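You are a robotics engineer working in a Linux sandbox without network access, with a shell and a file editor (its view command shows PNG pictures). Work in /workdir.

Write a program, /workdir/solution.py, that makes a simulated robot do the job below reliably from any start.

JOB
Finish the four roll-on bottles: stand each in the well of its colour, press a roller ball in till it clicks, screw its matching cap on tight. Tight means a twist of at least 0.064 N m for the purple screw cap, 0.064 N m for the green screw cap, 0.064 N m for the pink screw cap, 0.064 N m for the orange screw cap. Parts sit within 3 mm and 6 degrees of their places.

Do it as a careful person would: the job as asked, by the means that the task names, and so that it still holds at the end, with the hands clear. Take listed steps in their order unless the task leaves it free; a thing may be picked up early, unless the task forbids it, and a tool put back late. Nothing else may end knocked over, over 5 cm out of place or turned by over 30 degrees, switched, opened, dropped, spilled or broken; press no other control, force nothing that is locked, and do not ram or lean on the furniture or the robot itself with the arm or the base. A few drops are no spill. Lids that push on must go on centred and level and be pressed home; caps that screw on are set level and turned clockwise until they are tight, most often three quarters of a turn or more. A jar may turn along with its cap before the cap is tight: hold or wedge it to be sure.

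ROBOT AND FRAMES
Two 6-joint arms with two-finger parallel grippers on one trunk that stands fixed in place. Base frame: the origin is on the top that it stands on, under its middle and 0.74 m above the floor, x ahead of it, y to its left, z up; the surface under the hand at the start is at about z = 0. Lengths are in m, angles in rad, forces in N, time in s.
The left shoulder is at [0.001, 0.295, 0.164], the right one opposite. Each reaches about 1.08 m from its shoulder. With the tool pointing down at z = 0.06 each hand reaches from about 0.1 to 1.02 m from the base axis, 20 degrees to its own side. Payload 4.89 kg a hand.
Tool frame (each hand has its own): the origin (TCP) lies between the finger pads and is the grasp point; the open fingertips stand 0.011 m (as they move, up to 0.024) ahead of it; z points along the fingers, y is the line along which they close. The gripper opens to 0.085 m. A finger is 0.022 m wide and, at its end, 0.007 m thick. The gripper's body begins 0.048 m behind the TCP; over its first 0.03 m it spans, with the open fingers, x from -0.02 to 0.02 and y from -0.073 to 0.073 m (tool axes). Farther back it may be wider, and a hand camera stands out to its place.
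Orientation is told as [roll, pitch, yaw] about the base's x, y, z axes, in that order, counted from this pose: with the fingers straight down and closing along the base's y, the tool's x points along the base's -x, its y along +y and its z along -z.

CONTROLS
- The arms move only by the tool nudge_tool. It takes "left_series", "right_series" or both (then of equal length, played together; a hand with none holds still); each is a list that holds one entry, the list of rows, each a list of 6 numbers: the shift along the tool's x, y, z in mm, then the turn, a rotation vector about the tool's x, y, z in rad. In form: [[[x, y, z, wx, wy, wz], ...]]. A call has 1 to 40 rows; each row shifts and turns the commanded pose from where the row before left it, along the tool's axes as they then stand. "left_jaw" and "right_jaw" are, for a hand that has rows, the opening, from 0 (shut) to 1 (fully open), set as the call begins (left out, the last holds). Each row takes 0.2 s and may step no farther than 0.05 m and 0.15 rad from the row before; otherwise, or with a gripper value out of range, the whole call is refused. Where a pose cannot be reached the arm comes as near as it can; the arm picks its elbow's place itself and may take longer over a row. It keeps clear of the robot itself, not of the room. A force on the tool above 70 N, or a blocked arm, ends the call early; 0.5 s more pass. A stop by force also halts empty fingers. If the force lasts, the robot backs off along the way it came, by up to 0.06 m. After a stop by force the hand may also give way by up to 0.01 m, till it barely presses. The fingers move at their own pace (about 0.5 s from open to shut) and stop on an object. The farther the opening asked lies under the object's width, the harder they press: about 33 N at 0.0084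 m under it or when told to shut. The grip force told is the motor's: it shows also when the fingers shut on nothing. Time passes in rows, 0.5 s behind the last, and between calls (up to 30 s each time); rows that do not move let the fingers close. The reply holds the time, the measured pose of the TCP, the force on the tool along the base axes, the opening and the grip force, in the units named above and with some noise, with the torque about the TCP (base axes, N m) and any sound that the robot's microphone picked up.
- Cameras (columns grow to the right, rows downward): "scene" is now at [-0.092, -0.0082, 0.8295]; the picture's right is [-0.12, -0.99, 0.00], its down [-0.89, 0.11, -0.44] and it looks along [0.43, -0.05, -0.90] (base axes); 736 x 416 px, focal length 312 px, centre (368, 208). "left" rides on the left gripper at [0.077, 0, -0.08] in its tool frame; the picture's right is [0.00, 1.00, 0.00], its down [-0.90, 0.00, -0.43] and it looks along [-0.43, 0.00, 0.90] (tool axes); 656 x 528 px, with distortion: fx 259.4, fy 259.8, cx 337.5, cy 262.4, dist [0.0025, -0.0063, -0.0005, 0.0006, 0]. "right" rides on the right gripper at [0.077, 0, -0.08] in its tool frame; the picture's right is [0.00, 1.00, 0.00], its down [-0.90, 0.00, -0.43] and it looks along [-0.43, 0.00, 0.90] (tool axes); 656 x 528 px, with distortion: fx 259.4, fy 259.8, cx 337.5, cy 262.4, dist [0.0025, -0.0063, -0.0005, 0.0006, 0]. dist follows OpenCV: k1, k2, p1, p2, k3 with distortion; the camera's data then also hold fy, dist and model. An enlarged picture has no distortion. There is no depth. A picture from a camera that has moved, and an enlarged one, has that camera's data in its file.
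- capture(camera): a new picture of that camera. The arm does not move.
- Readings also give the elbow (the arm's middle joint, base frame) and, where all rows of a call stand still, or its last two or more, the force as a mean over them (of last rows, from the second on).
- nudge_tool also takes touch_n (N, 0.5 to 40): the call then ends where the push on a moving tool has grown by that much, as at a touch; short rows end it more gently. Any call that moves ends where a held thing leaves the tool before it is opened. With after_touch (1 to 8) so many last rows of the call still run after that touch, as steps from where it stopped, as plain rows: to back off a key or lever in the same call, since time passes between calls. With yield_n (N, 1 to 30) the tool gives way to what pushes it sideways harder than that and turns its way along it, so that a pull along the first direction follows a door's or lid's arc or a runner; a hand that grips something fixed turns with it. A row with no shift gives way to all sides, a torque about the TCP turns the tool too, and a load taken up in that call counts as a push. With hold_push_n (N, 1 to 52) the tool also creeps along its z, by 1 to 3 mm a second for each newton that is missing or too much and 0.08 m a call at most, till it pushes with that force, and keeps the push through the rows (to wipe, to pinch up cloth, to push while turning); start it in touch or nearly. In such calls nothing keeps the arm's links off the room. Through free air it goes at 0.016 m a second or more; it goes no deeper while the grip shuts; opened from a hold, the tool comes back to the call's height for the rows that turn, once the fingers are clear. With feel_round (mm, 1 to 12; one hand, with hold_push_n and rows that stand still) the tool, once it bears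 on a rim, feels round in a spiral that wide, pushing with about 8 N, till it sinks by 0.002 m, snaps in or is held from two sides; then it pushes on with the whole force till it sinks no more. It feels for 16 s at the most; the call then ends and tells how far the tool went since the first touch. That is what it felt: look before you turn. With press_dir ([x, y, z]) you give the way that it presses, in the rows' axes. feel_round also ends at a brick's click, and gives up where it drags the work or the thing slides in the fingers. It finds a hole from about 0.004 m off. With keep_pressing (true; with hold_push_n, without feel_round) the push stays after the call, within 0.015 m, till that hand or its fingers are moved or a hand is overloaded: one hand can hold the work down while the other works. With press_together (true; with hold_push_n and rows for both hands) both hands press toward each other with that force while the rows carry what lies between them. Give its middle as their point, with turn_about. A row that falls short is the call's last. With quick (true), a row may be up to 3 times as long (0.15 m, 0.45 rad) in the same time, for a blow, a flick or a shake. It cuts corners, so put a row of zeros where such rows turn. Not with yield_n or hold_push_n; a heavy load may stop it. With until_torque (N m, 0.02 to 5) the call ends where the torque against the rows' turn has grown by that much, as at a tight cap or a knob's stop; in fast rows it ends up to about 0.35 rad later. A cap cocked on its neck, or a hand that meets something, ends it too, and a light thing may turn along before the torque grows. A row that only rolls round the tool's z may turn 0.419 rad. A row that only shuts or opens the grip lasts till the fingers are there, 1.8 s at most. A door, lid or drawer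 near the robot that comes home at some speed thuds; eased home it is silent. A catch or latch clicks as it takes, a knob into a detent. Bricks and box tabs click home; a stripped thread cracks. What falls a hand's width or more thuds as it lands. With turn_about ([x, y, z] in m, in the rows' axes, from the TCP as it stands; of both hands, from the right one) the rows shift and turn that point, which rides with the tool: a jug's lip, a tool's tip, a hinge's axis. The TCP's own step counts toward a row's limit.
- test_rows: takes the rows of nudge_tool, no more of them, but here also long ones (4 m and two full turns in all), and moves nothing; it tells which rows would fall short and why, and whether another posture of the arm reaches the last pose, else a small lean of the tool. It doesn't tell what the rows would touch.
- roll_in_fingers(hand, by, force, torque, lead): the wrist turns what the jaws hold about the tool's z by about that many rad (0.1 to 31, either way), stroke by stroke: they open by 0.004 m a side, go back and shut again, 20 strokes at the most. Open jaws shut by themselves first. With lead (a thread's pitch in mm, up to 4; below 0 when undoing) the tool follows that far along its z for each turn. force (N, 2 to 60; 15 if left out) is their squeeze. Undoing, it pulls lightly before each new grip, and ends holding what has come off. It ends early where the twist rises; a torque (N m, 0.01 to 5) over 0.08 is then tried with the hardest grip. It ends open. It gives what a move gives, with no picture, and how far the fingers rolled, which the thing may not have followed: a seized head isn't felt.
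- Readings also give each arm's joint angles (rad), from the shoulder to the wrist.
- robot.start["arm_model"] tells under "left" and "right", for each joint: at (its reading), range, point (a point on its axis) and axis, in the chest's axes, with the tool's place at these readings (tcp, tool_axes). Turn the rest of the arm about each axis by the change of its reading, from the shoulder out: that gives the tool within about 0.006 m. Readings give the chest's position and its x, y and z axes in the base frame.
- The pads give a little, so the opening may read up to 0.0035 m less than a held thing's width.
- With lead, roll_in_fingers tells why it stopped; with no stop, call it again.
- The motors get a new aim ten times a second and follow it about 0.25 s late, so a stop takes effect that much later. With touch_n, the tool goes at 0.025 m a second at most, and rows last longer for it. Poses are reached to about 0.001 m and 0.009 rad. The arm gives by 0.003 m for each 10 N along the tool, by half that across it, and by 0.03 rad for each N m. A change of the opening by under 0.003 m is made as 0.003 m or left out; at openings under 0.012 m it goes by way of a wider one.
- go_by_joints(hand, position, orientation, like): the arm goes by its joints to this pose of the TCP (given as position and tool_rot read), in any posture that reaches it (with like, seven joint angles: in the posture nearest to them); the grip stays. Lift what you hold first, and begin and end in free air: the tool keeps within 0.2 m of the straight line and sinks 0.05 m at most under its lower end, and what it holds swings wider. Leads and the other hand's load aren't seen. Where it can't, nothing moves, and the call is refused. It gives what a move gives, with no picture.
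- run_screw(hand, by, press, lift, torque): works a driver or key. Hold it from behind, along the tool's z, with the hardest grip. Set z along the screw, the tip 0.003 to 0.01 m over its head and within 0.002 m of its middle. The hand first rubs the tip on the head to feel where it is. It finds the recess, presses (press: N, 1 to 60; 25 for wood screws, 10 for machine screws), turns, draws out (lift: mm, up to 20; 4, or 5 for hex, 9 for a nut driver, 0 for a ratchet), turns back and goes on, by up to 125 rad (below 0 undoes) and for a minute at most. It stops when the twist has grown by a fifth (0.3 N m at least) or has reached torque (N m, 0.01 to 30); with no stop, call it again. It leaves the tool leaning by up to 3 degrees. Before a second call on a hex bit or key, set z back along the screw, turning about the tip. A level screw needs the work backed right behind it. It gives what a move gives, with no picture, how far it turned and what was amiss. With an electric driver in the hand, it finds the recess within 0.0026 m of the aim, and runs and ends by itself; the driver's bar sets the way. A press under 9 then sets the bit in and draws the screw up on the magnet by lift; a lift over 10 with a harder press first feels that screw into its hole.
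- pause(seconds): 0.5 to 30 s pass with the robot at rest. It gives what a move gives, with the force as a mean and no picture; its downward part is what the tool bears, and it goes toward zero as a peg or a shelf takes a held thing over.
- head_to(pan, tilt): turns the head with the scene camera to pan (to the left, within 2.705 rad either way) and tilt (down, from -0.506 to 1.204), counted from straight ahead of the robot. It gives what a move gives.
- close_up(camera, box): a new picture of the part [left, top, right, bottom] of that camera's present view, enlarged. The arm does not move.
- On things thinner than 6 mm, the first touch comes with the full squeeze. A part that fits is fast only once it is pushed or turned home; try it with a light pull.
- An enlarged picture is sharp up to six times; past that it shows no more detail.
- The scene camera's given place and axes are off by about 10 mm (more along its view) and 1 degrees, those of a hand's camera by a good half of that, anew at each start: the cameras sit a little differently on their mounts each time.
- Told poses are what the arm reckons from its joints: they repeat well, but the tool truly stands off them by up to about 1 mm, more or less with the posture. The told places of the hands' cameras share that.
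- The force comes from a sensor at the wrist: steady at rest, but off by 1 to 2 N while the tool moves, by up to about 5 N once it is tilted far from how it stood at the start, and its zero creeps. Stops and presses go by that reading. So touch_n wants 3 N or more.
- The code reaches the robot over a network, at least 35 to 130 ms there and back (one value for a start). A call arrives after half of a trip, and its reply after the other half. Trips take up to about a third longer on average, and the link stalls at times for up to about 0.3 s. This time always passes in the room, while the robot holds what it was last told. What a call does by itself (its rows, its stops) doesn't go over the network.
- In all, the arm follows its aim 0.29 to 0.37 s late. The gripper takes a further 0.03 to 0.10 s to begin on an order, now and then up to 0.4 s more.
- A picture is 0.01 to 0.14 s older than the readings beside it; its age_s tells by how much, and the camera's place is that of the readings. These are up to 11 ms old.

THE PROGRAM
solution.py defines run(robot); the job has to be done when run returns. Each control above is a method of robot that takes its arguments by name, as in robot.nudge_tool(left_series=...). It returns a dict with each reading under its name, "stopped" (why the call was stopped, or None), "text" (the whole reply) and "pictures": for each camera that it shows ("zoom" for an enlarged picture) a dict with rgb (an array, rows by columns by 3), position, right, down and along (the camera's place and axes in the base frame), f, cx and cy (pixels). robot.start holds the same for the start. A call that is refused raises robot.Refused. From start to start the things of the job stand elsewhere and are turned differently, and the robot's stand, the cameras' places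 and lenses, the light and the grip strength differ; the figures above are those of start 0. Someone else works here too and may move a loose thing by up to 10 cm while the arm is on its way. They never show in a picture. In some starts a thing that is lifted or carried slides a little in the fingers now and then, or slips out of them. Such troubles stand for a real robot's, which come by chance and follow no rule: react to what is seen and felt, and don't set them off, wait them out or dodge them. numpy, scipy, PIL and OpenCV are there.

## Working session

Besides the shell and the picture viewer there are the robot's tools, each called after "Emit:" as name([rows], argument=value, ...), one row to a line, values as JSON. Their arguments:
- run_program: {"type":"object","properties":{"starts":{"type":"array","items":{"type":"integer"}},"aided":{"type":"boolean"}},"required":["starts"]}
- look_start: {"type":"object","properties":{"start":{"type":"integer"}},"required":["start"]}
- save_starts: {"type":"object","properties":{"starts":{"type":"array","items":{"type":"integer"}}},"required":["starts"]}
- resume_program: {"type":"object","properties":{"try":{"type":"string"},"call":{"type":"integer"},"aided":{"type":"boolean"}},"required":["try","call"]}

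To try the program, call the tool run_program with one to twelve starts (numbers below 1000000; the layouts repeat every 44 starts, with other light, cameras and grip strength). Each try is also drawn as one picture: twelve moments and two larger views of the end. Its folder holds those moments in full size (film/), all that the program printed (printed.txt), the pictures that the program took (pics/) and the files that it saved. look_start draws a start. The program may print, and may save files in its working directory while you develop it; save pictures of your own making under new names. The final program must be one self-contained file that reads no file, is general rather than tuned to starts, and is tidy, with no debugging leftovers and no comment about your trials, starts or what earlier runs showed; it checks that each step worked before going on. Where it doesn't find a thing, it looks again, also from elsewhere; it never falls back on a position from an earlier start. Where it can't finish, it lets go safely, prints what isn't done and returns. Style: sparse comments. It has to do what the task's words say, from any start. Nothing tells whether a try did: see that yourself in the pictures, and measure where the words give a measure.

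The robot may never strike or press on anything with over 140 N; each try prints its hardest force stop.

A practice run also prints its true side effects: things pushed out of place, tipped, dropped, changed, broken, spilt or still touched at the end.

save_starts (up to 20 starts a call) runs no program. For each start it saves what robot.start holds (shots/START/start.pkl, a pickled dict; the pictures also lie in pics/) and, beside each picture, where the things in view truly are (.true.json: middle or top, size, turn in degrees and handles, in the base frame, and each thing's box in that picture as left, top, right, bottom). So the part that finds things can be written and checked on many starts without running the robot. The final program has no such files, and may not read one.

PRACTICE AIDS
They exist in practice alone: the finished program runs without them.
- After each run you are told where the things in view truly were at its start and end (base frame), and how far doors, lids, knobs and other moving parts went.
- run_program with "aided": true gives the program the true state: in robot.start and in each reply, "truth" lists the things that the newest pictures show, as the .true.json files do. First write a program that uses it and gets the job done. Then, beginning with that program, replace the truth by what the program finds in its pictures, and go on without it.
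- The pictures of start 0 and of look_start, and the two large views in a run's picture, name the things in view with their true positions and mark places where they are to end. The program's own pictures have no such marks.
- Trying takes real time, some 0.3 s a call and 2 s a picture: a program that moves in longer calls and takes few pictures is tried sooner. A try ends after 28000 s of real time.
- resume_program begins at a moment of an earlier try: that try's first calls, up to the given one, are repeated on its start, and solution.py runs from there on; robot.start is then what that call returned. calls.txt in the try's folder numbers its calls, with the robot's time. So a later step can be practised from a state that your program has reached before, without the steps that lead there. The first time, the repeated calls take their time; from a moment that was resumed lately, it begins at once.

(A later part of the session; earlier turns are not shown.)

```bash
cd /workdir && cat src/d_move.py src/e_look.py
```

```text
# ---------------------------------------------------------------- moving the arms

class Arms:
    """Keeps the commanded poses and what is known of the workplace, and moves without collisions."""

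    def __init__(self, robot):
        self.robot = robot
        self.reading = robot.start
        self.commanded = {hand: self.measured(hand) for hand in SIDE}
        self.opening = {hand: self.width(hand) for hand in SIDE}
        self.load = {hand: None for hand in SIDE}
        self.site = self.leaflet = None
        self.things = {}
        self.heard = ""
        self.rng = np.random.default_rng(0)

    def measured(self, hand):
        R = Rotation.from_euler("xyz", self.reading[hand + "_tool_rot"]).as_matrix() @ tool_rotation(0.0)
        return Pose(np.array(self.reading[hand + "_position"], float), R)

    def width(self, hand):
        return self.reading[hand + "_width"]

    def joints(self, hand):
        return joints_at(hand, [self.measured(hand)])[0]

    def obstacles(self, hand, skip=(), other_arm=False):
        boxes = fixed_obstacles(self.site, self.leaflet) + [column(OTHER[hand])]
        boxes += [thing_box(thing) for key, thing in self.things.items() if key not in skip]
        return boxes + (arm_obstacles(OTHER[hand], self.joints(OTHER[hand])) if other_arm else [])

    def spheres(self, hand, opening=None):
        spheres = hand_spheres(self.opening[hand])
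        if opening is not None:
            spheres = np.r_[spheres, hand_spheres(opening)]
        load = self.load[hand]
        return spheres if load is None else np.r_[spheres, thing_spheres(load.kind, load.pose)]

    def rows(self, hand, poses):
        steps = [a.inverse() @ b for a, b in zip([self.commanded[hand]] + poses, poses)]
        return [[*map(float, step.p / MM), *map(float, Rotation.from_matrix(step.R).as_rotvec())] for step in steps]

    def follow(self, hand, poses, opening=None, **options):
        """Plays the poses as rows; returns why the move stopped, or None."""
        if opening is not None:
            self.opening[hand] = opening
            options[hand + "_jaw"] = float(np.clip(opening / 0.085, 0, 1))
        for start in range(0, len(poses), 40):
            part = poses[start:start + 40]
            try:
                self.reading = self.robot.nudge_tool(**{hand + "_series": [self.rows(hand, part)]}, **options)
            except self.robot.Refused as refusal:
                raise Trouble(f"a move was refused: {refusal}") from refusal
            self.heard += "".join(line for line in self.reading["text"].splitlines() if line.startswith("heard"))
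            if self.reading["stopped"]:
                self.commanded[hand] = self.measured(hand)
                return self.reading["stopped"]
            self.commanded[hand] = part[-1]
        return None

    def resync(self, hand):
        """In free air the measured pose scatters round the commanded one, so it corrects its drift."""
        told, reckoned = self.measured(hand), self.commanded[hand]
        distance, angle = apart(told, reckoned)
        if distance > 0.01 or angle > 0.04:
            self.commanded[hand] = told
            raise Trouble(f"the {hand} arm fell short of its goal")
        error = Rotation.from_matrix(reckoned.R.T @ told.R).as_rotvec()
        self.commanded[hand] = Pose(reckoned.p + 0.7 * (told.p - reckoned.p),
                                    reckoned.R @ Rotation.from_rotvec(0.4 * error).as_matrix())

    def glide(self, hand, goal, opening=None, step=0.045):
        self.travel(hand, straight(self.commanded[hand], goal, step), opening)

    def set_jaws(self, hand, opening, rows=1):
        self.follow(hand, [self.commanded[hand]] * rows, opening)

    def route(self, hand, goal, opening=None, skip=()):
        obstacles = self.obstacles(hand, skip, other_arm=True)
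        for direct in (True, False, False):
            route = plan_route(hand, self.commanded[hand], goal, self.spheres(hand, opening), obstacles, self.rng, direct)
            if route is None or self.is_in_reach(hand, route):
                return route
        return None

    def is_in_reach(self, hand, route):
        sketch = route[::-int(np.ceil(len(route) / 40))][::-1]
        try:
            return "fall short" not in self.robot.test_rows(**{hand + "_series": [self.rows(hand, sketch)]})["text"]
        except self.robot.Refused:
            return False

    def travel(self, hand, route, opening=None):
        stopped = self.follow(hand, route, opening)
        if stopped:
            raise Trouble(stopped)
        self.resync(hand)

    def go(self, hand, goal, opening=None, then=(), skip=()):
        """Takes a hand to the goal, first parking the other arm clear of it and of the poses that follow."""
        self.park(OTHER[hand], [goal, *then])
        route = self.route(hand, goal, opening, skip)
        if route is None:
            self.park(OTHER[hand], [goal, *then, self.commanded[hand]], wanted=0.2)
            route = self.route(hand, goal, opening, skip)
        if route is None:
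            raise NoWay(f"no clear way for the {hand} hand")
        self.travel(hand, route, opening)

    def park(self, hand, poses, wanted=0.04):
        """Unless it already is, moves an arm well clear of the other hand's poses and of the block."""
        other = OTHER[hand]
        over_block = Pose(self.site.p + 0.2 * UP, tool_rotation(0.0))
        busy = [shape for q in joints_at(other, [*poses, over_block]) if not np.isnan(q).any()
                for shape in arm_obstacles(other, q)]
        now = self.joints(hand)
        stands = np.array([now] + [[swing, lift, reach - lift, reach, np.pi / 2, 0] for swing, lift, reach in
                                   product(np.arange(-1.2, 0.7, 0.3), (-0.75, -0.45, -0.15), (1.05, 1.35, 1.65))])
        spheres = hand_spheres(0.085)
        room = self.room_for(hand, stands, busy)
        if room[0] > wanted:
            return
        safe = clearance(hand, stands, spheres, self.obstacles(hand, other_arm=True)) > 0.02
        cost = 0.02 * np.abs(stands - now)[:, :3].max(-1) - np.minimum(room, max(wanted, 0.12))
        for k in [k for k in np.argsort(cost) if safe[k] and room[k] > room[0] + 0.005][:4]:
            route = self.route(hand, Pose(*forward(hand, stands[k])[:2]))
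            if route:
                return self.travel(hand, route)

    @staticmethod
    def room_for(hand, q, obstacles):
        p, _, links = forward(hand, q)
        links = links + [(links[-1][1], p, 0.08)]
        share = np.linspace(0, 1, 7)[:, None, None]
        return np.min([distances(a + share * (b - a), obstacles).min((0, 2)) - radius for a, b, radius in links], 0)


# ---------------------------------------------------------------- looking

def around(point, radius):
    return point + cuboid((-1, 1), (-1, 1), (-1, 1)) / MM * radius


def as_picture(shot):
    R = Rotation.from_matrix(np.c_[shot["right"], shot["down"], shot["along"]]).as_matrix()
    return Picture(shot["rgb"], Pose(np.array(shot["position"], float), R), shot["f"], np.array([shot["cx"], shot["cy"]]) - 0.5)


class Eyes(Arms):
    """Finds the block, the leaflet and the loose things, and keeps their places up to date."""

    def __init__(self, robot):
        super().__init__(robot)
        self.lens = {camera: as_picture(shot) for camera, shot in robot.start["pictures"].items()}
        self.mount = {hand: self.measured(hand).inverse() @ self.lens[hand].pose for hand in SIDE}
        self.offset = {camera: small_motion(np.zeros(6)) for camera in self.lens}
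        self.block = {}
        self.fitted = set()
        self.last_place = {}

    def look(self, camera, points=None):
        """An undistorted picture that just holds the points, or the camera's whole view."""
        view = self.lens[camera]
        if camera in SIDE:
            view = replace(view, pose=self.measured(camera) @ self.mount[camera] @ self.offset[camera])
        size = np.array(view.rgb.shape[1::-1])
        low, high = (0 * size, size) if points is None else np.clip(np.percentile(view.project(points), [0, 100], 0), 0, size)
        half = size / 2 * max(((high - low) / size).max(), 1 / 6)
        middle = np.clip((low + high) / 2, half, size - half)
        reply = self.robot.close_up(camera=camera, box=[int(round(v)) for v in (*(middle - half), *(middle + half))])
        picture = as_picture(reply["pictures"]["zoom"])
        return replace(picture, pose=picture.pose @ self.offset[camera])

    def take_view(self, hand, target, yaws, distances, aheads=(0.2,), aside=0.0, margin=0.015):
        """Brings a hand's camera to where it sees the target clear of the fingers; False if there is no such place."""
        views = []
        for distance, tilt, yaw, ahead in product(distances, (0, 0.3, -0.3, 0.6), yaws, aheads):
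            R = tool_rotation(yaw, tilt)
            ray = unit(np.array([-np.tan(ahead), np.tan(aside), 1]))
            views.append(Pose(target - R @ (distance * ray + self.mount[hand].p), R))
        spheres = self.spheres(hand)
        gaps = clearance(hand, joints_at(hand, views), spheres, self.obstacles(hand))
        for view in [view for view, gap in zip(views, gaps) if gap > margin and lowest_point(view, spheres) > 0.095][:3]:
            try:
                self.go(hand, view)
                return True
            except NoWay:
                continue
        return False

    def find_block(self):
        region = cuboid((100, 450), (-270, 290), [48])
        for attempt in range(4):
            for camera, points in (("scene", region), ("scene", None), ("left", None), ("right", None)):
                picture = self.look(camera, points)
                labels = find_labels(picture)
                if labels:
                    self.site = block_from_labels(picture, labels)
                    return
            for hand in SIDE:
                self.glide(hand, self.commanded[hand].moved([-0.02, 0.03 * SIDE[hand], 0.05]))
        raise Trouble("the block with the wells was not found")

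    def measure_block(self, hand):
        """Views of the block from four sides give its place for this arm and the true seat of its camera."""
        facing, side = self.site.yaw + np.pi / 2, SIDE[hand]
        middle = self.site.to_world([0, LABEL_Y, BLOCK_TOP])
        for distance in (0.25, 0.29, 0.33):
            pictures = []
            for yaw, aside in ((0, 0.45), (-1.1, 0.3), (0, -0.4), (1.0, -0.3)):
                yaws = facing + side * yaw * np.array([1, 0.7, 0.4])
                if self.take_view(hand, middle, yaws, (distance, distance + 0.05), (0.15, 0.0), -side * aside, 0.035):
                    pictures.append(self.look(hand, self.site.to_world(cuboid((-140, 140), (-65, 10), [48]))))
            pictures = [picture for picture in pictures if find_labels(picture)]
            if len(pictures) >= 3:
                block, offset, share = calibrate(pictures, self.site)
                if share > 0.7:
                    self.block[hand] = self.site = block
                    self.offset[hand] = self.offset[hand] @ offset
                    return
        raise Trouble(f"the {hand} camera could not measure the block")

    def measure_leaflet(self):
        facing = self.site.yaw + np.pi / 2
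        for hand, distance in product(SIDE, (0.33, 0.4)):
            if self.take_view(hand, self.site.to_world([0, 0.19, 0]), [facing], [distance], (0.42, 0.52)):
                leaflet, contrast = find_leaflet(self.look(hand), self.block[hand])
                if contrast > 0.3:
                    self.leaflet = leaflet
                    return

    def is_explained(self, picture, pixel, shade):
        """Whether a pixel shows something that is already known to have that shade."""
        hulls = [thing.pose.to_world(cuboid(*np.outer(HALF[thing.kind] / MM + 2, [-1, 1])))
                 for thing in self.things.values() if thing.shade == shade or shade == "white"]
        hulls += [self.site.to_world(label) for label, colour in zip(BLOCK_LABELS, COLOURS) if shade in (colour, "white")]
        if self.leaflet:
            sheet = self.leaflet @ Pose(np.zeros(3), turn("x", LEAFLET_SLOPE))
            hulls.append(sheet.to_world(cuboid((-213, 213), (-3, 300), [0])))
        return any(cv2.pointPolygonTest(cv2.convexHull(picture.project(hull).astype(np.float32)), tuple(pixel), True) > -1
                   for hull in hulls)

    def note(self, picture, thing):
        """Records a thing. Which end of a cap is open has to be seen, now or in an earlier picture."""
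        known = self.things.get(thing.key)
        if thing.kind == "cap":
            oriented = orient_cap(picture, thing)
            same = known and known.ends_known and np.linalg.norm(known.pose.p - thing.pose.p) < 0.02
            agreement = known.pose.R[:, 2] @ thing.pose.R[:, 2] if same else 0
            if oriented is None and abs(agreement) > 0.85:
                oriented = thing if agreement > 0 else reversed_thing(thing)
            thing = oriented or replace(thing, ends_known=False)
        self.things[thing.key] = thing
        self.last_place[thing.key] = thing.pose.p

    def identify(self, hand, place, index, kinds):
        """Takes a close look at a place; returns the thing that is recognised there, or None."""
        picture = self.look(hand, around(place, 0.022 if kinds == ["ball"] else 0.04))
        thing, score = recognise(picture, self.block[hand], index, picture.project(place), kinds)
        in_socket = thing and thing.kind == "ball" and np.linalg.norm(self.site.to_world(SOCKETS) - thing.pose.p, axis=1).min() < 0.003
        if score < (0.62 if in_socket else 0.73) or thing.key in self.fitted:
            return None
        self.note(picture, thing)
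        return self.things[thing.key]

    def scan(self, hand, spot, radius, ball=None):
        """Notes the bottles and caps round a spot that are new or have moved, and a lost ball."""
        overview = self.look(hand)
        wanted = [(colour, index, ["bottle", "cap"]) for index, colour in enumerate(COLOURS) if ("cap", index) not in self.fitted]
        for shade, index, kinds in wanted + ([] if ball is None else [("white", ball, ["ball"])]):
            looks = 0
            for pixel, place, area in sorted(overview.blobs(shade, 0.03), key=lambda blob: abs(np.log(blob[2] / 5e-4))):
                x, y, _ = self.site.to_local(place)
                in_range = abs(x) < 0.64 and -0.38 < y < 0.42 and np.linalg.norm(place - spot) < radius
                if in_range and 7e-5 < area < 4e-3 and looks < 4 and not self.is_explained(overview, pixel, shade):
                    self.identify(hand, place, index, kinds)
                    looks += 1

    def search(self, keys):
        """Looks over the table, place by place, till these things are found."""
        spots = [(-0.25, 0), (0.22, 0), (0, -0.15), (0, 0.1)] + list(product((-0.45, -0.2, 0.2, 0.45), (-0.2, 0.2)))
        spots = [self.site.to_world([x, y, 0]) for x, y in spots]
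        if keys[0] in self.last_place:
            last = self.last_place[keys[0]] * [1, 1, 0]
            spots = [last, last] + sorted(spots, key=lambda spot: np.linalg.norm(spot - last))
        facing = self.site.yaw + np.pi / 2
        for count, spot in enumerate(spots * 2):
            missing = [key for key in keys if key not in self.things]
            if not missing:
                return
            yaws = facing + np.roll([0, 1.0, -1.0, 2.0, -2.0], 0 if keys[1:] and count < 4 else -count)
            for hand in sorted(SIDE, key=lambda hand: -SIDE[hand] * spot[1]):
                if self.take_view(hand, spot, yaws, (0.38, 0.32, 0.26)):
                    self.scan(hand, spot, 0.4, next((index for kind, index in missing if kind == "ball"), None))
                    break

    def locate(self, key):
        """The thing with that key, after looking for it and for its open end if need be."""
        self.search([key])
        thing = self.things.get(key)
        if thing is None:
            raise Missing("it was not found")
        heading = np.arctan2(thing.pose.R[1, 2], thing.pose.R[0, 2])
        for hand, swerve in product(sorted(SIDE, key=lambda hand: -SIDE[hand] * thing.pose.p[1]), (0, 0.6, -0.6)):
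            if thing.ends_known:
                break
            yaws = sorted(heading + swerve + np.array([0, np.pi]), key=lambda yaw: -np.cos(yaw))
            if self.take_view(hand, thing.pose.p, yaws, (0.24, 0.3), (0.55,)):
                thing = self.check(hand, thing)
        return thing

    def check(self, hand, thing):
        """The thing as the hand's camera sees it now; it is forgotten if it has left its place."""
        kinds = ["ball"] if thing.kind == "ball" else ["bottle", "cap"]
        seen = self.identify(hand, thing.pose.p, thing.index, kinds)
        if seen is None or seen.key != thing.key:
            del self.things[thing.key]
            self.scan(hand, thing.pose.p, 0.15, thing.index if thing.kind == "ball" else None)
            raise Trouble("it is no longer where it was")
        return seen
```

```bash
cd /workdir && cat src/f_job.py; cat dev/wrap.py; cat dev/build.sh dev/lg.sh dev/pr.sh
```

```text
# ---------------------------------------------------------------- the job

SEATED = {"bottle": 0.0595, "ball": 0.098, "cap": 0.098}       # height of each part's middle once it is fitted
HOVER = {"bottle": 0.034, "ball": 0.022, "cap": 0.036}
CAP_TRAVEL, CAP_GRIP = 0.006, 0.023
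THREAD_LEAD = 0.00045                                          # m per rad
TIGHT_TWIST = 0.1                                              # well over the 0.064 N m that is asked
TOOL_GIVE = 0.0003                                             # m per N


def clockwise(start, tool):
    return (start.yaw - tool.yaw + 0.1) % (2 * np.pi) - 0.1


@dataclass
class Plan:
    grasp: Grasp
    purpose: str
    cost: float


class Job(Eyes):
    def __init__(self, robot):
        super().__init__(robot)
        self.grip_width = 0.0
        self.failed_grasps = []

    def run(self):
        self.find_block()
        for hand in SIDE:
            self.measure_block(hand)
        self.measure_leaflet()
        for index, socket in enumerate(SOCKETS):
            self.things["ball", index] = Thing("ball", index, self.site @ flat_pose(*socket, 0))
        self.search(list(product(("bottle", "cap"), range(4))))
        for _ in range(2):
            for before, kind in zip((None, *SEATED), SEATED):
                due = {(kind, index) for index in range(4) if before is None or (before, index) in self.fitted}
                for key in sorted(due - self.fitted, key=self.urgency):
                    self.bring_home(key)

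    def urgency(self, key):
        """Standing things go first: they are the likeliest to be in the way."""
        return key not in self.things or self.things[key].attitude != "upright", key

    def bring_home(self, key):
        setbacks = 0
        for _ in range(14):
            try:
                if self.advance(self.locate(key)):
                    self.fitted.add(key)
                    return
            except Trouble as trouble:
                print(f"{Thing(*key, None).name}: {trouble}")
                carriers = [hand for hand in SIDE if self.load[hand]]
                self.empty_hands()
                setbacks += 1
                if isinstance(trouble, Misfit) and setbacks % 2 == 0:
                    with suppress(Trouble):
                        self.measure_block(carriers[0])
                if isinstance(trouble, Missing) or setbacks > 6:
                    return

    def advance(self, thing):
        """Fits a standing thing, or else stands it up or moves it to a better place. True once it is fitted."""
        plan, thing = self.reach_for(thing)
        hand = plan.grasp.hand
        self.pick(plan.grasp, thing)
        if plan.purpose != "seat":
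            self.put_down(hand, plan.purpose)
            return False
        {"bottle": self.stand_bottle, "ball": self.press_ball, "cap": self.screw_cap}[thing.kind](hand)
        return True

    def withdraw(self):
        self.empty_hands()
        for hand in SIDE if self.site else ():
            rise = 0.2 - self.commanded[hand].p[2]
            with suppress(Trouble):
                route = rise > 0 and self.route(hand, self.commanded[hand].moved(rise * UP))
                if route:
                    self.travel(hand, route)

    # ------------------------------------------------------------ choosing a grasp

    def seat_pose(self, hand, kind, index):
        if kind == "bottle":
            return self.block[hand] @ flat_pose(WELL_X[index], 0, SEATED[kind], 0)
        bottle = self.things["bottle", index].pose
        return flat_pose(*bottle.p[:2], SEATED[kind], bottle.yaw)

    def obstacles_at_seat(self, hand, thing):
        below = [(kind, thing.index) for kind in SEATED if (kind, thing.index) in self.fitted]
        return self.obstacles(hand, below + [thing.key])

    def seat_tools(self, hand, load, start):
        """Tool poses that hold the load in its seat, with their costs, the best first."""
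        count = 4 if load.kind == "bottle" else 12
        seat = self.seat_pose(hand, load.kind, load.index)
        tools = [seat @ Pose(np.zeros(3), R) @ load.pose.inverse() for R in turn("z", np.arange(count) * 2 * np.pi / count)]
        gaps, q = stroke_clearance(hand, tools, GRIP_WIDTH[load.kind] + 0.012, self.obstacles_at_seat(hand, load))
        costs = awkwardness(q) + 0.3 * np.abs(q - joints_at(hand, [start])).max(-1) + 250 * np.maximum(0.008 - gaps, 0)
        return sorted([(cost, tool) for cost, tool, gap in zip(costs, tools, gaps) if gap > 0.0015], key=lambda pair: pair[0])

    def failures(self, grasp):
        gaps = [apart(grasp.tool, other.tool) for other in self.failed_grasps if other.hand == grasp.hand]
        return sum(distance < 0.012 and angle < 0.1 for distance, angle in gaps)

    def choose(self, thing):
        """The best way to take a thing, whichever hand it needs."""
        for purpose in ("seat" if thing.attitude == "upright" else "tip", "shift"):
            plans = []
            for hand in SIDE:
                obstacles = self.obstacles(hand, [thing.key])
                grasps = [grasp for grasp in find_grasps(hand, thing, purpose, obstacles) if self.failures(grasp) < 2]
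                for grasp in grasps:
                    distance, angle = apart(self.commanded[hand], grasp.tool.backed(APPROACH))
                    is_here = distance < 0.012 and angle < 0.2
                    grasp.cost += 1.5 * distance + 0.15 * angle - 1.5 * is_here + 3 * self.failures(grasp)
                for grasp in sorted(grasps, key=lambda grasp: grasp.cost)[:6]:
                    if purpose == "seat":
                        ends = self.seat_tools(hand, replace(thing, pose=grasp.tool.inverse() @ thing.pose), grasp.tool)
                    else:
                        ends = find_rests(grasp, thing, purpose, self.site, obstacles)
                    if ends:
                        plans.append(Plan(grasp, purpose, grasp.cost + 0.3 * ends[0][0]))
                        break
            if plans:
                return min(plans, key=lambda plan: plan.cost)
        raise Missing("neither hand can get at it")

    def reach_for(self, thing):
        """Brings a hand in front of the thing, and goes by what it sees from there."""
        looked_from = None
        for _ in range(10):
            plan = self.choose(thing)
            hand, hover = plan.grasp.hand, plan.grasp.tool.backed(APPROACH)
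            distance, angle = apart(self.commanded[hand], hover)
            if looked_from == hand and distance < 0.012 and angle < 0.2:
                if self.is_in_reach(hand, [hover, plan.grasp.tool, plan.grasp.tool.moved(LIFT * UP)]):
                    self.glide(hand, hover, plan.grasp.opening)
                    return plan, thing
                self.failed_grasps += [plan.grasp] * 2
                continue
            try:
                self.go(hand, hover, plan.grasp.opening, then=[plan.grasp.tool])
            except NoWay:
                self.failed_grasps.append(plan.grasp)
                continue
            self.scan(hand, thing.pose.p, 0.13)
            thing, looked_from = self.check(hand, self.things[thing.key]), hand
            if not thing.ends_known:
                thing, looked_from = self.locate(thing.key), None
        raise Trouble("no way to it was found")

    # ------------------------------------------------------------ taking and leaving

    def feel(self, hand, goal, force, step=0.002):
        """Moves straight toward the goal; True if the hand met something first."""
        stopped = self.follow(hand, straight(self.commanded[hand], goal, step), touch_n=force)
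        self.check_grip(hand)
        return bool(stopped)

    def check_grip(self, hand):
        if self.load[hand] and not self.is_holding(hand):
            raise Trouble("it slipped out of the fingers")

    def is_holding(self, hand):
        return -0.0038 < self.width(hand) - self.grip_width < 0.0028

    def take(self, hand, thing):
        self.opening[hand] = self.width(hand)
        held = Pose(self.measured(hand).to_local(thing.pose.p) * [1, 0, 1], self.commanded[hand].R.T @ thing.pose.R)
        self.load[hand] = replace(self.things.pop(thing.key), pose=held)
        self.glide(hand, self.commanded[hand].moved(LIFT * UP), step=0.015)
        self.check_grip(hand)

    def pick(self, grasp, thing):
        hand, hover = grasp.hand, self.commanded[grasp.hand]
        self.grip_width = grasp.width
        touched = self.feel(hand, grasp.tool, 7, 0.005)
        if not touched:
            self.set_jaws(hand, 0.0)
        if touched or not self.is_holding(hand):
            self.failed_grasps.append(grasp)
            self.set_jaws(hand, grasp.opening)
            self.glide(hand, hover, step=0.015)
            raise Trouble("the fingers did not close round it")
        self.take(hand, thing)

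    def let_go(self, hand, spare=0.014):
        """Opens, notes where the load now is, and backs away."""
        load, self.load[hand] = self.load[hand], None
        thing = self.things[load.key] = replace(load, pose=self.measured(hand) @ load.pose)
        self.last_place[load.key] = thing.pose.p
        if thing.attitude == "lying":
            self.set_jaws(hand, self.grip_width + 0.003, rows=8)       # the fingers keep it from rolling off
        self.set_jaws(hand, self.grip_width + spare)
        self.glide(hand, self.commanded[hand].backed(APPROACH), step=0.015)

    def put_down(self, hand, purpose):
        load, tool = self.load[hand], self.commanded[hand]
        grasp = Grasp(hand, tool, self.grip_width, self.grip_width, 0)
        rests = find_rests(grasp, replace(load, pose=tool @ load.pose), purpose, self.site, self.obstacles(hand))

        def next_cost(thing):
            following = "seat" if thing.attitude == "upright" else "tip"
            return min([grasp.cost for other in SIDE
                        for grasp in find_grasps(other, thing, following, self.obstacles(other))[:1]], default=20)

        for _, rest, _ in sorted(rests[:24:3], key=lambda rest: rest[0] + next_cost(rest[2])):
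            try:
                self.go(hand, rest.moved(0.05 * UP), then=[rest])
            except NoWay:
                continue
            self.glide(hand, rest.moved(0.02 * UP), step=0.015)
            self.feel(hand, rest.moved(-0.008 * UP), 4)
            return self.let_go(hand)
        raise Trouble("there is no room to set it down")

    def empty_hands(self):
        """Sets down what a hand still holds, or notes where it was lost."""
        for hand, load in self.load.items():
            for _ in range(2):
                if self.load[hand] and self.is_holding(hand):
                    with suppress(Trouble):
                        self.put_down(hand, "shift")
            if self.load[hand] and self.is_holding(hand):
                with suppress(Trouble):
                    self.feel(hand, self.commanded[hand].moved(-0.3 * UP), 4, 0.004)
                    self.let_go(hand)
            if self.load[hand]:
                self.last_place[load.key] = self.measured(hand).p
                self.load[hand] = None
                self.set_jaws(hand, 0.05)

    # ------------------------------------------------------------ fitting

    def see_bottle(self, hand, index):
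        """Measures a bottle in its well, where it has about a millimetre of play; False if it is not seen there."""
        well = self.seat_pose(hand, "bottle", index)
        bottle, share = refine(self.look(hand, around(well.p + 0.01 * UP, 0.025)), Thing("bottle", index, well),
                               BLOCK_TOP - SEATED["bottle"] + 0.004)
        distance, angle = apart(bottle.pose, well)
        if share < 0.55 or distance > 0.003 or angle > 0.12:
            return False
        self.things[bottle.key] = replace(bottle, pose=well.moved((bottle.pose.p - well.p) * MM / max(distance, MM)))
        return True

    def line_up(self, hand, suits=lambda tool: True):
        """Holds the load above its seat, going by how it lies in the fingers now. Returns the tool's seated pose."""
        load = self.load[hand]
        for tool in [tool for _, tool in self.seat_tools(hand, load, self.commanded[hand]) if suits(tool)][:4]:
            with suppress(NoWay):
                self.go(hand, tool.moved((HOVER[load.kind] + 0.028) * UP), then=[tool])
                break
        else:
            raise Trouble("there is no way to its well")
        self.check_grip(hand)
        now = self.measured(hand)
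        seen, share = refine_held(self.look(hand, around(now.to_world(load.pose.p), HALF[load.kind][2] + 0.004)), now, load)
        if share > 0.6 and seen.pose.p[2] - load.pose.p[2] > 0.0015:
            self.load[hand] = seen
        if load.kind != "bottle":
            self.see_bottle(hand, load.index)
        seat = self.seat_pose(hand, load.kind, load.index)
        tool = Pose(seat.p, (tool @ load.pose).R) @ self.load[hand].pose.inverse()
        self.glide(hand, tool.moved(HOVER[load.kind] * UP), step=0.015)
        return tool

    def lower(self, hand, tool, limit, force):
        """Lowers the load till it bears, which has to be no more than limit above its seat."""
        above = self.commanded[hand]
        if not self.feel(hand, tool.moved(-0.007 * UP), force) or self.measured(hand).p[2] - tool.p[2] > limit:
            self.glide(hand, above.moved(0.03 * UP), step=0.015)
            raise Misfit("it did not go into its seat")

    def stand_bottle(self, hand):
        index = self.load[hand].index
        self.lower(hand, self.line_up(hand), 0.008, 9)
        self.let_go(hand, 0.012)
        if not self.see_bottle(hand, index):
            raise Trouble("it does not stand in its well")

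    def press_ball(self, hand):
        tool = self.line_up(hand)
        self.heard = ""
        self.lower(hand, tool, 0.006, 6)
        resting = self.commanded[hand]
        for force in (28, 40, 52):
            if "snap" not in self.heard:
                pressed = resting.moved(-(force * TOOL_GIVE + MM) * UP)
                self.follow(hand, straight(self.commanded[hand], pressed, 0.002) + [pressed] * 2)
        self.glide(hand, resting, step=0.004)
        if "snap" not in self.heard:
            self.glide(hand, resting.moved(0.05 * UP), step=0.015)
            raise Misfit("it did not click")
        self.let_go(hand)

    def longest_stroke(self, hand, cap, centre):
        """The pose at which the hand's longest free clockwise turn about the cap begins, and its length."""
        poses = [Pose(centre, tool_rotation(-k * np.pi / 32)) for k in range(128)]
        runs = [0]
        for gap in clearance(hand, joints_at(hand, poses), hand_spheres(0.036), self.obstacles_at_seat(hand, cap))[::-1]:
            runs.append(runs[-1] + 1 if gap > 0.004 else 0)
        return poses[np.argmax(runs[:0:-1])], (max(runs) - 1) * np.pi / 32

    def roll(self, hand, angle, step, lead=0.0, rest=0, **options):
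        count = max(1, int(np.ceil(abs(angle) / step)))
        poses = [self.commanded[hand] @ Pose(lead * share * UP, turn("z", share))
                 for share in np.arange(1, count + 1) / count * angle]
        return self.follow(hand, poses + poses[-1:] * rest, **options)

    def regrip(self, hand, start, angle):
        """Takes the cap anew, with the wrist that many rad clockwise from the pose start."""
        self.set_jaws(hand, 0.036)
        now = clockwise(start, self.commanded[hand])
        self.glide(hand, start @ flat_pose(0, 0, 0, now))
        self.roll(hand, angle - now, 0.4)
        self.set_jaws(hand, 0.0)
        if not self.is_holding(hand):
            self.set_jaws(hand, 0.036)
            self.glide(hand, self.commanded[hand].backed(APPROACH), step=0.015)
            raise Trouble("it is not on the bottle's neck")

    def screw_cap(self, hand):
        index = self.load[hand].index
        start, length = self.longest_stroke(hand, self.load[hand], self.seat_pose(hand, "cap", index).p + CAP_GRIP * UP)
        length -= 0.4
        self.park(OTHER[hand], [start @ flat_pose(0, 0, 0, angle) for angle in np.linspace(0, length, 6)])
        self.lower(hand, self.line_up(hand, lambda tool: 0 < clockwise(start, tool) < length), CAP_TRAVEL + 0.004, 4)
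        seat = self.seat_pose(hand, "cap", index)
        cap = Thing("cap", index, seat.moved(CAP_TRAVEL * UP))
        self.things[cap.key], self.load[hand] = cap, None
        start = Pose(seat.p + CAP_GRIP * UP, start.R)
        strokes, sunk, tight = 0, 0.0, False
        while not tight and strokes * length < 24:
            self.regrip(hand, start.moved(-min(sunk, 0.003) * UP), 0.0)
            height = self.measured(hand).p[2]
            if self.roll(hand, length, 0.25, THREAD_LEAD, until_torque=0.12):
                self.roll(hand, 0.3, 0.1, rest=3)
                tight = self.reading[hand + "_ft_torque"][2] > TIGHT_TWIST
            strokes, sunk = strokes + 1, sunk + height - self.measured(hand).p[2]
        if tight and sunk > CAP_TRAVEL / 2:
            self.things[cap.key] = replace(cap, pose=seat)
            self.set_jaws(hand, 0.036)
            self.glide(hand, self.commanded[hand].backed(APPROACH), step=0.015)
            return
        for _ in range(min(strokes, int(np.ceil(15 / length)))):
            self.regrip(hand, start, length)
            self.roll(hand, -length, 0.25, THREAD_LEAD / 2)
        self.take(hand, cap)
        raise Misfit("it did not run down its thread")


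def run(robot):
    job = Job(robot)
    try:
        job.run()
    except Trouble as trouble:
        print(trouble)
    job.withdraw()
    steps = {"bottle": "stand in its well", "ball": "have its roller ball clicked in", "cap": "have its cap on tight"}
    for index, kind in product(range(4), steps):
        if (kind, index) not in job.fitted:
            print(f"Not done: the {COLOURS[index]} bottle does not {steps[kind]}.")

import pickle as _pk, time as _time, traceback as _tb
_out = open('log.txt', 'w'); _S = dict(truth=[], t=0, n=0, shot=None); _recs = open('recs.pkl', 'wb')
_IDX = {'lav':0,'pur':0,'min':1,'gre':1,'ros':2,'pin':2,'ora':3}
np.set_printoptions(suppress=True, precision=1, linewidth=200)
def _say(*a): print(f"{_S['t']:6.1f} #{_S['n']}", *a, file=_out, flush=True)
_print = print
def print(*a, **k):
    if 'file' not in k:
        _say('PRINT', *a); _S['prints'] = _S.get('prints', 0) + 1
        _print(f"{_S['t']:.0f}s #{_S['n']}", *a, **k)
        if _S['prints'] >= _LIMIT: raise _Abort()
    else: _print(*a, **k)
class _Abort(BaseException): pass
_LIMIT = 5
class _Robot:
    def __init__(s, r): s._r = r; s.start = r.start; s.Refused = r.Refused
    def __getattr__(s, name):
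        def call(**k):
            o = getattr(s._r, name)(**k); _S['n'] += 1; _S['t'] = o.get('t', _S['t'])
            if name == 'close_up': _S['truth'] = o.get('truth', [])
            if name == 'test_rows' and 'fall short' in o['text']: _say('  test_rows', o['text'][:150])
            if name not in ('close_up', 'test_rows'):
                h = 'left' if 'left_series' in k else 'right'
                extra = [l[:90] for l in o['text'].split('\n') if not l.startswith(('left', 'right', 'chest', 'head', 't:'))]
                opts = {a: b for a, b in k.items() if 'series' not in a}
                if extra or set(opts) - {'left_jaw', 'right_jaw'} or _S.get('loud'):
                    _say('   ', h[0], len(k.get(h + '_series', [[]])[0]), opts, np.array(o[h + '_position']) * 1000, 'F', o[h + '_force'], 'Tz', o[h + '_ft_torque'][2], 'w', o[h + '_width'], extra)
            return o
        return call
def _true(thing):
    c = [t for t in _S['truth'] if (thing.kind == 'ball' and 'ball' in t['name']) or (thing.kind != 'ball' and {'bottle': 'oil b', 'cap': 'screw'}[thing.kind] in t['name'] and _IDX[t['name'][:3]] == thing.index)]
    if not c: return 'no truth'
    t = min(c, key=lambda t: np.linalg.norm(thing.pose.p - t['centre']))
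    return f"err {(thing.pose.p - t['centre']) / MM} tilt {t['tilt']}"
def _rec(tag, picture, **k):
    _pk.dump(dict(tag=tag, n=_S['n'], png=cv2.imencode('.png', picture.rgb)[1].tobytes(), pose=(picture.pose.p, picture.pose.R), f=picture.f, centre=picture.centre, truth=_S['truth'], **k), _recs); _recs.flush()
def _t(thing): return None if thing is None else (thing.kind, thing.index, thing.pose.p, thing.pose.R)
def _patch(owner, name, after=None, before=None):
    old = owner[name] if isinstance(owner, dict) else getattr(owner, name)
    def new(*a, **k):
        if before: before(*a, **k)
        t = _time.process_time(); r = old(*a, **k); _S['dt'] = _time.process_time() - t
        if after: after(r, *a, **k)
        return r
    owner.__setitem__(name, new) if isinstance(owner, dict) else setattr(owner, name, new)
_G = globals()
def _a(r, picture, site, index, pixel, kinds):
    _say('  see', r[0] and (r[0].name, r[0].attitude), round(r[1], 2), _true(r[0]) if r[0] else ''); _rec('see', picture, site=(site.p, site.R), index=index, pixel=pixel, kinds=kinds, thing=_t(r[0]), score=r[1])
_patch(_G, 'recognise', _a)
def _a(r, picture, tool, load):
    d = load.pose.inverse() @ r[0].pose
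    _say('  held', load.name, 'shift', (r[0].pose.p - load.pose.p) / MM, 'deg', np.degrees(apart(r[0].pose, load.pose)[1]).round(1), 'share', round(r[1], 2), 'prior', _true(replace(load, pose=tool @ load.pose)), 'fit', _true(replace(load, pose=tool @ r[0].pose)))
    _rec('held', picture, tool=(tool.p, tool.R), load=_t(load), thing=_t(replace(load, pose=tool @ r[0].pose)), score=r[1])
_patch(_G, 'refine_held', _a)
def _a(r, picture, thing, lowest=-1):
    if lowest > -1: _say('  seated', thing.name, (r[0].pose.p - thing.pose.p) / MM, np.degrees(apart(r[0].pose, thing.pose)[1]).round(1), round(r[1], 2), _true(r[0])); _rec('seated', picture, prior=_t(thing), thing=_t(r[0]), score=r[1])
_patch(_G, 'refine', _a)
def _a(r, pictures, site):
    _say('calibrate', len(pictures), r[0].p / MM, np.degrees(r[0].yaw).round(2), r[1].p / MM, np.degrees(Rotation.from_matrix(r[1].R).as_rotvec()), round(r[2], 2))
    for p in pictures: _rec('cal', p, site=(site.p, site.R))
_patch(_G, 'calibrate', _a)
def _a(r, picture, site):
    T = [t for t in _S['truth'] if 'leaflet' in t['name']]; e = ''
    if T: e = (flat_pose(*T[0]['centre'][:2], 0, np.radians(T[0]['yaw'])) @ flat_pose(0, -0.0965, 0, 0)).inverse() @ r[0]; e = (e.p / MM, np.degrees(e.yaw).round(1))
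    _say('leaflet', round(r[1], 2), e); _rec('leaflet', picture, site=(site.p, site.R))
_patch(_G, 'find_leaflet', _a)
_patch(Eyes, 'look', lambda r, s, camera, points=None: _rec('wide', r, camera=camera, site=s.site and (s.site.p, s.site.R)) if points is None else None)
_patch(Eyes, 'take_view', lambda r, s, hand, target, *a, **k: _say('  view', hand, r, s.site.to_local(target) / MM))
_patch(Job, 'choose', lambda r, s, thing: _say('  plan', thing.name, thing.attitude, r.purpose, r.grasp.hand, 'cost', round(r.cost, 1), 'down', r.grasp.tool.R[2, 2].round(2), 'cpu', round(_S['dt'], 1)))
_patch(Arms, 'route', lambda r, s, hand, goal, *a, **k: _say('  NO ROUTE', hand, goal.p / MM, round(_S['dt'], 1)) if r is None else None)
for _n in ('bring_home', 'put_down', 'stand_bottle', 'press_ball', 'screw_cap', 'search', 'empty_hands'):
    _patch(Job, _n, before=lambda s, *a, _n=_n, **k: _say(_n, *a) if _n != 'search' or any(key not in s.things for key in a[0]) else None)
_patch(Job, 'lower', lambda r, s, hand, tool, *a: _say('  lowered to', round((s.measured(hand).p[2] - tool.p[2]) / MM, 1)))
def _b(s, hand, poses, opening=None, **k): _S['loud'] = len(poses) > 2 and poses[-1] is poses[-2] and opening is None
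_patch(Arms, 'follow', before=_b)
_run = run
def run(robot):
    t = _time.time()
    try: _run(_Robot(robot))
    except _Abort: _print('aborted')
    except Exception: _say(_tb.format_exc()); _print(_tb.format_exc()[-900:])
    _say('END real', round(_time.time() - t)); _print('t', _S['t'], 'calls', _S['n'], 'real', round(_time.time() - t))
#!/bin/bash
# usage: build.sh [dev] [extra file]
cd /workdir
python3 - "$@" <<'PY'
import sys
parts=[open(f'src/{n}.py').read().strip('\n') for n in ('a_head','b_plan','c_vision','d_move','e_look','f_job')]
s='\n\n\n'.join(parts)+'\n'
open('/workdir/dev/clean.py','w').write(s)
if len(sys.argv)>1: s+=open('dev/wrap.py').read()
for f in sys.argv[2:]: s+=open(f).read()
open('solution.py','w').write(s)
PY
python3 -c "import ast;ast.parse(open('/workdir/solution.py').read())" && (python3 -m pyflakes dev/clean.py 2>/dev/null; wc -l dev/clean.py)
#!/bin/bash
# usage: lg.sh run [from call] [to call]
awk -v a=${2:-0} -v b=${3:-99999} '{n=substr($2,2)+0} n>=a && n<=b' runs/$1/log.txt | grep -vE "see .* 0\.[0-6][0-9]* (err|no)|see None" | sed -E "s/np.float64//g; s/\(array//; s/ +/ /g; s/'//g" | cut -c1-${W:-200}
#!/bin/bash
# context round each PRINT
for r in "$@"; do echo "== $r"; grep -vE "view |empty_hands" runs/$r/log.txt | sed -E "s/np.float64//g; s/ +/ /g; s/'//g" | grep -B${B:-4} PRINT | cut -c1-${W:-130}; done
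```

```bash
cd /workdir && cat dev/s2.py dev/s3.py dev/s1.py dev/c3.py dev/h1.py dev/sub.py; ls; ls dev; ls tries 2>/dev/null | tail -20
```

```text
# re-run recognise on recorded close-ups
import sys,os,time; sys.path.insert(0,'/workdir/dev')
from s1 import *
from multiprocessing import Pool
cv2.setNumThreads(1)
def job(a):
    d,r=a; p=pic(r); t,sc=recognise(p,Pose(*r['site']),r['index'],r['pixel'],r['kinds'])
    old=err(T(r['thing']),r['truth']) if r['thing'] else 999
    return d,r['n'],t,sc,err(t,r['truth']) if t else 999,r['score'],old
if __name__=='__main__':
    A=[(d,r) for d in sys.argv[1:] for r in recs(d) if r['tag']=='see' and r['score']>0.4]
    t0=time.time(); R=Pool(2).map(job,A,4); print(len(A),round(time.time()-t0))
    for kind in HALF:
        for i in range(4 if kind!='ball' else 1):
            g=[x for x in R if x[2] and x[2].kind==kind and (x[2].index==i or kind=='ball')]
            print(kind,i,'true',sorted(round(x[3],2) for x in g if x[4]<4)[:6],len([x for x in g if x[4]<4]),'maxerr',round(max([x[4] for x in g if x[4]<4 and x[3]>.72],default=0),1),'false',sorted((round(x[3],2) for x in g if x[4]>=4),reverse=True)[:5])
    ims=[];lab=[]
    for (d,r),(_,n,t,sc,e,so,eo) in zip(A,R):
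        if t and ((e>4 and sc>0.66) or (e<4 and sc<0.76) or (eo<4 and so>0.6 and e>4)):
            p=pic(r); ims.append(draw(p,t,p.rgb.copy(),(255,255,0))); lab.append(f"{d[:3]}s{d[9:]} {n} {t.name} {sc:.2f} e{e:.0f}")
    print(len(ims)); ims and sheet(ims[:30],6,270,'dev/m.png',lab)
import sys,os,time; sys.path.insert(0,'/workdir/dev')
from s1 import *
import clean
ims=[];lab=[]
for a in sys.argv[1:]:
  d,ns=a.split(':')
  for r in recs(d):
    if r['tag']=='see' and str(r['n']) in ns.split(','):
        p=pic(r); old=clean.refine; L=[]
        def rf(picture,thing,lowest=-1):
            o=old(picture,thing,lowest); L.append(o); return o
        clean.refine=rf; t,sc=recognise(p,Pose(*r['site']),r['index'],r['pixel'],r['kinds']); clean.refine=old
        for th,sh in L: print(a,th.name,th.attitude,round(th.pose.p[2],3),'share',round(sh,2),'sharp',round(sharpness(p,th),2),'err',round(err(th,r['truth']),1))
        print(' ->',t.name,round(sc,2))
        best=min(L,key=lambda o:err(o[0],r['truth']))[0]
        ims+=[draw(p,best,p.rgb.copy(),(255,255,0)),np.uint8(255*np.dstack([p.tints[t.shade],p.tints['glass'],p.tints['glass']]))]
sheet(ims,4,400,'dev/m.png')
import sys; sys.path.insert(0,'/workdir/dev')
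from h1 import *
IDX={'lav':0,'pur':0,'min':1,'gre':1,'ros':2,'pin':2,'ora':3}
def err(t,truth):
    c=[x for x in truth if (t.kind=='ball' and 'ball' in x['name']) or (t.kind!='ball' and {'bottle':'oil b','cap':'screw'}[t.kind] in x['name'] and IDX[x['name'][:3]]==t.index)]
    return min([np.linalg.norm(t.pose.p-x['centre']) for x in c],default=9)/MM
if __name__=='__main__':
    ims=[];lab=[];n=0
    for d in sys.argv[1:]:
        for r in recs(d):
            if r['tag']=='see' and r['thing']:
                t=T(r['thing']); e=err(t,r['truth']); n+=1
                if (e>4 and r['score']>0.62) or (e<4 and r['score']<0.76):
                    p=pic(r); ims.append(draw(p,t,p.rgb.copy(),(255,255,0))); lab.append(f"{d[4:]} {r['n']} {t.name} {r['score']:.2f} e{e:.0f}")
    print(n,len(ims)); sheet(ims[:30],6,270,'dev/m.png',lab)
import sys; sys.path.insert(0,'/workdir/dev')
from clean import *
import pickle
def recs(d):
    f=open(f'/workdir/runs/{d}/recs.pkl','rb')
    while True:
        try: yield pickle.load(f)
        except EOFError: return
def pic(r): return Picture(cv2.imdecode(np.frombuffer(r['png'],np.uint8),1), Pose(*r['pose']), r['f'], r['centre'])
if __name__=='__main__':
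    np.set_printoptions(suppress=True, precision=2)
    for d in sys.argv[1:]:
        R=[r for r in recs(d) if r['tag']=='cal']
        for n in sorted({r['n'] for r in R}):
            g=[r for r in R if r['n']==n]
            b,m,sh=calibrate([pic(r) for r in g],Pose(*g[0]['site']))
            T=[t for t in g[0]['truth'] if 'block' in t['name'] or 'holder' in t['name']]
            print(d,n,b.p/MM,np.degrees(b.yaw).round(2),m.p/MM,np.degrees(Rotation.from_matrix(m.R).as_rotvec()),round(sh,2),[(t['name'],t['centre'],t['yaw']) for t in T])
import sys; sys.path.insert(0,'/workdir/dev')
from c3 import *
from show import sheet
def draw(p,t,im,col):
    for sh,pts in patches(t,p.pose.p):
        if sh!='glass': cv2.polylines(im,[cv2.convexHull(p.project(t.pose.to_world(pts)).round().astype(np.int32))],True,col,1,cv2.LINE_AA)
    return im
def T(t): return Thing(t[0],t[1],Pose(t[2],t[3]))
if __name__=='__main__':
    ims=[];lab=[]
    for a in sys.argv[1:]:
        d,ns=a.split(':'); ns=[int(n) for n in ns.split(',')]
        for r in recs(d):
            if r['n'] in ns:
                p=pic(r); im=p.rgb.copy()
                if r['tag']=='held':
                    load=T(r['load']); draw(p,replace(load,pose=Pose(*r['tool'])@load.pose),im,(0,255,255))
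                if r.get('thing'): draw(p,T(r['thing']),im,(255,255,0))
                ims.append(im); lab.append(f"{d} {r['n']} {r['tag']} {r.get('score',0):.2f}")
    sheet(ims,3 if len(ims)<=9 else 4,500 if len(ims)<=9 else 400,'dev/m.png',lab)
def sub(p,*pairs):
    p='/workdir/'+p; s=open(p).read()
    for a,b in zip(pairs[::2],pairs[1::2]):
        assert s.count(a)==1,(p,a,s.count(a))
        s=s.replace(a,b)
    open(p,'w').write(s)
dev
pics
runs
shots
solution.py
src
start0
stats_.py
S.pkl
b1.py
b2.py
b3.py
base.py
build.sh
c1.py
c2.py
c3.py
clean.py
col1.py
col2.py
col3.py
col4.py
col5.py
collect.py
cols.pkl
e1.py
e2.py
e3.py
e4.py
e5.py
e6.py
e7.py
e8.py
e9.py
g1.py
g2.py
g3.py
h1.py
hs.py
k1.py
kin.py
lay0.png
lay1.png
lay2.png
lay2.py
layouts.py
lg.sh
m.png
m2.png
mont.py
p1.py
p2.py
pr.sh
room.py
s1.py
s2.py
s3.py
show.py
sub.py
v1.py
v2.py
v3.py
wrap.py
x1.py
```

```bash
cd /workdir && ls runs; python3 dev/s2.py $(cd runs; ls -d 022* 020* 021* 2>/dev/null)
```

```text
002_start1
005_start0
007_start0
008_start0
009_start0
010_start0
011_start0
012_start0
013_start0
014_start0
015_start0
016_start0
017_start1
017_start10
017_start11
017_start12
017_start2
017_start3
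017_start4
017_start5
017_start6
017_start7
017_start8
017_start9
018_start45
018_start46
018_start50
018_start71
019_start0
019_start1
020_start0
020_start1
020_start2
020_start3
021_start1
022_start1
022_start10
022_start4
022_start5
022_start6
022_start7
022_start8
022_start9
469 85
bottle 0 true [np.float64(0.79), np.float64(0.84), np.float64(0.85), np.float64(0.86), np.float64(0.86), np.float64(0.86)] 29 maxerr 1.7 false [np.float64(0.92)]
bottle 1 true [np.float64(0.69), np.float64(0.71), np.float64(0.72), np.float64(0.73), np.float64(0.74), np.float64(0.75)] 31 maxerr 3.2 false [np.float64(0.73), np.float64(0.41)]
bottle 2 true [np.float64(0.77), np.float64(0.82), np.float64(0.84), np.float64(0.85), np.float64(0.85), np.float64(0.85)] 29 maxerr 2.1 false [np.float64(0.67), np.float64(0.64), np.float64(0.58), np.float64(0.58), np.float64(0.58)]
bottle 3 true [np.float64(0.8), np.float64(0.84), np.float64(0.85), np.float64(0.85), np.float64(0.87), np.float64(0.88)] 26 maxerr 2.0 false []
cap 0 true [np.float64(0.66), np.float64(0.67), np.float64(0.67), np.float64(0.67), np.float64(0.67), np.float64(0.68)] 55 maxerr 2.5 false [np.float64(0.54), np.float64(0.54)]
cap 1 true [np.float64(0.78), np.float64(0.79), np.float64(0.8), np.float64(0.82), np.float64(0.83), np.float64(0.84)] 42 maxerr 2.4 false [np.float64(0.93), np.float64(0.55), np.float64(0.55), np.float64(0.52), np.float64(0.52)]
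cap 2 true [np.float64(0.78), np.float64(0.86), np.float64(0.87), np.float64(0.89), np.float64(0.89), np.float64(0.9)] 34 maxerr 1.8 false [np.float64(0.73), np.float64(0.62), np.float64(0.55), np.float64(0.55), np.float64(0.54)]
cap 3 true [np.float64(0.47), np.float64(0.47), np.float64(0.48), np.float64(0.51), np.float64(0.52), np.float64(0.53)] 70 maxerr 2.8 false [np.float64(0.88), np.float64(0.79), np.float64(0.7), np.float64(0.69), np.float64(0.55)]
ball 0 true [np.float64(0.75), np.float64(0.76), np.float64(0.76), np.float64(0.77), np.float64(0.77), np.float64(0.78)] 40 maxerr 1.4 false [np.float64(0.66), np.float64(0.48), np.float64(0.48), np.float64(0.47), np.float64(0.44)]
63
```

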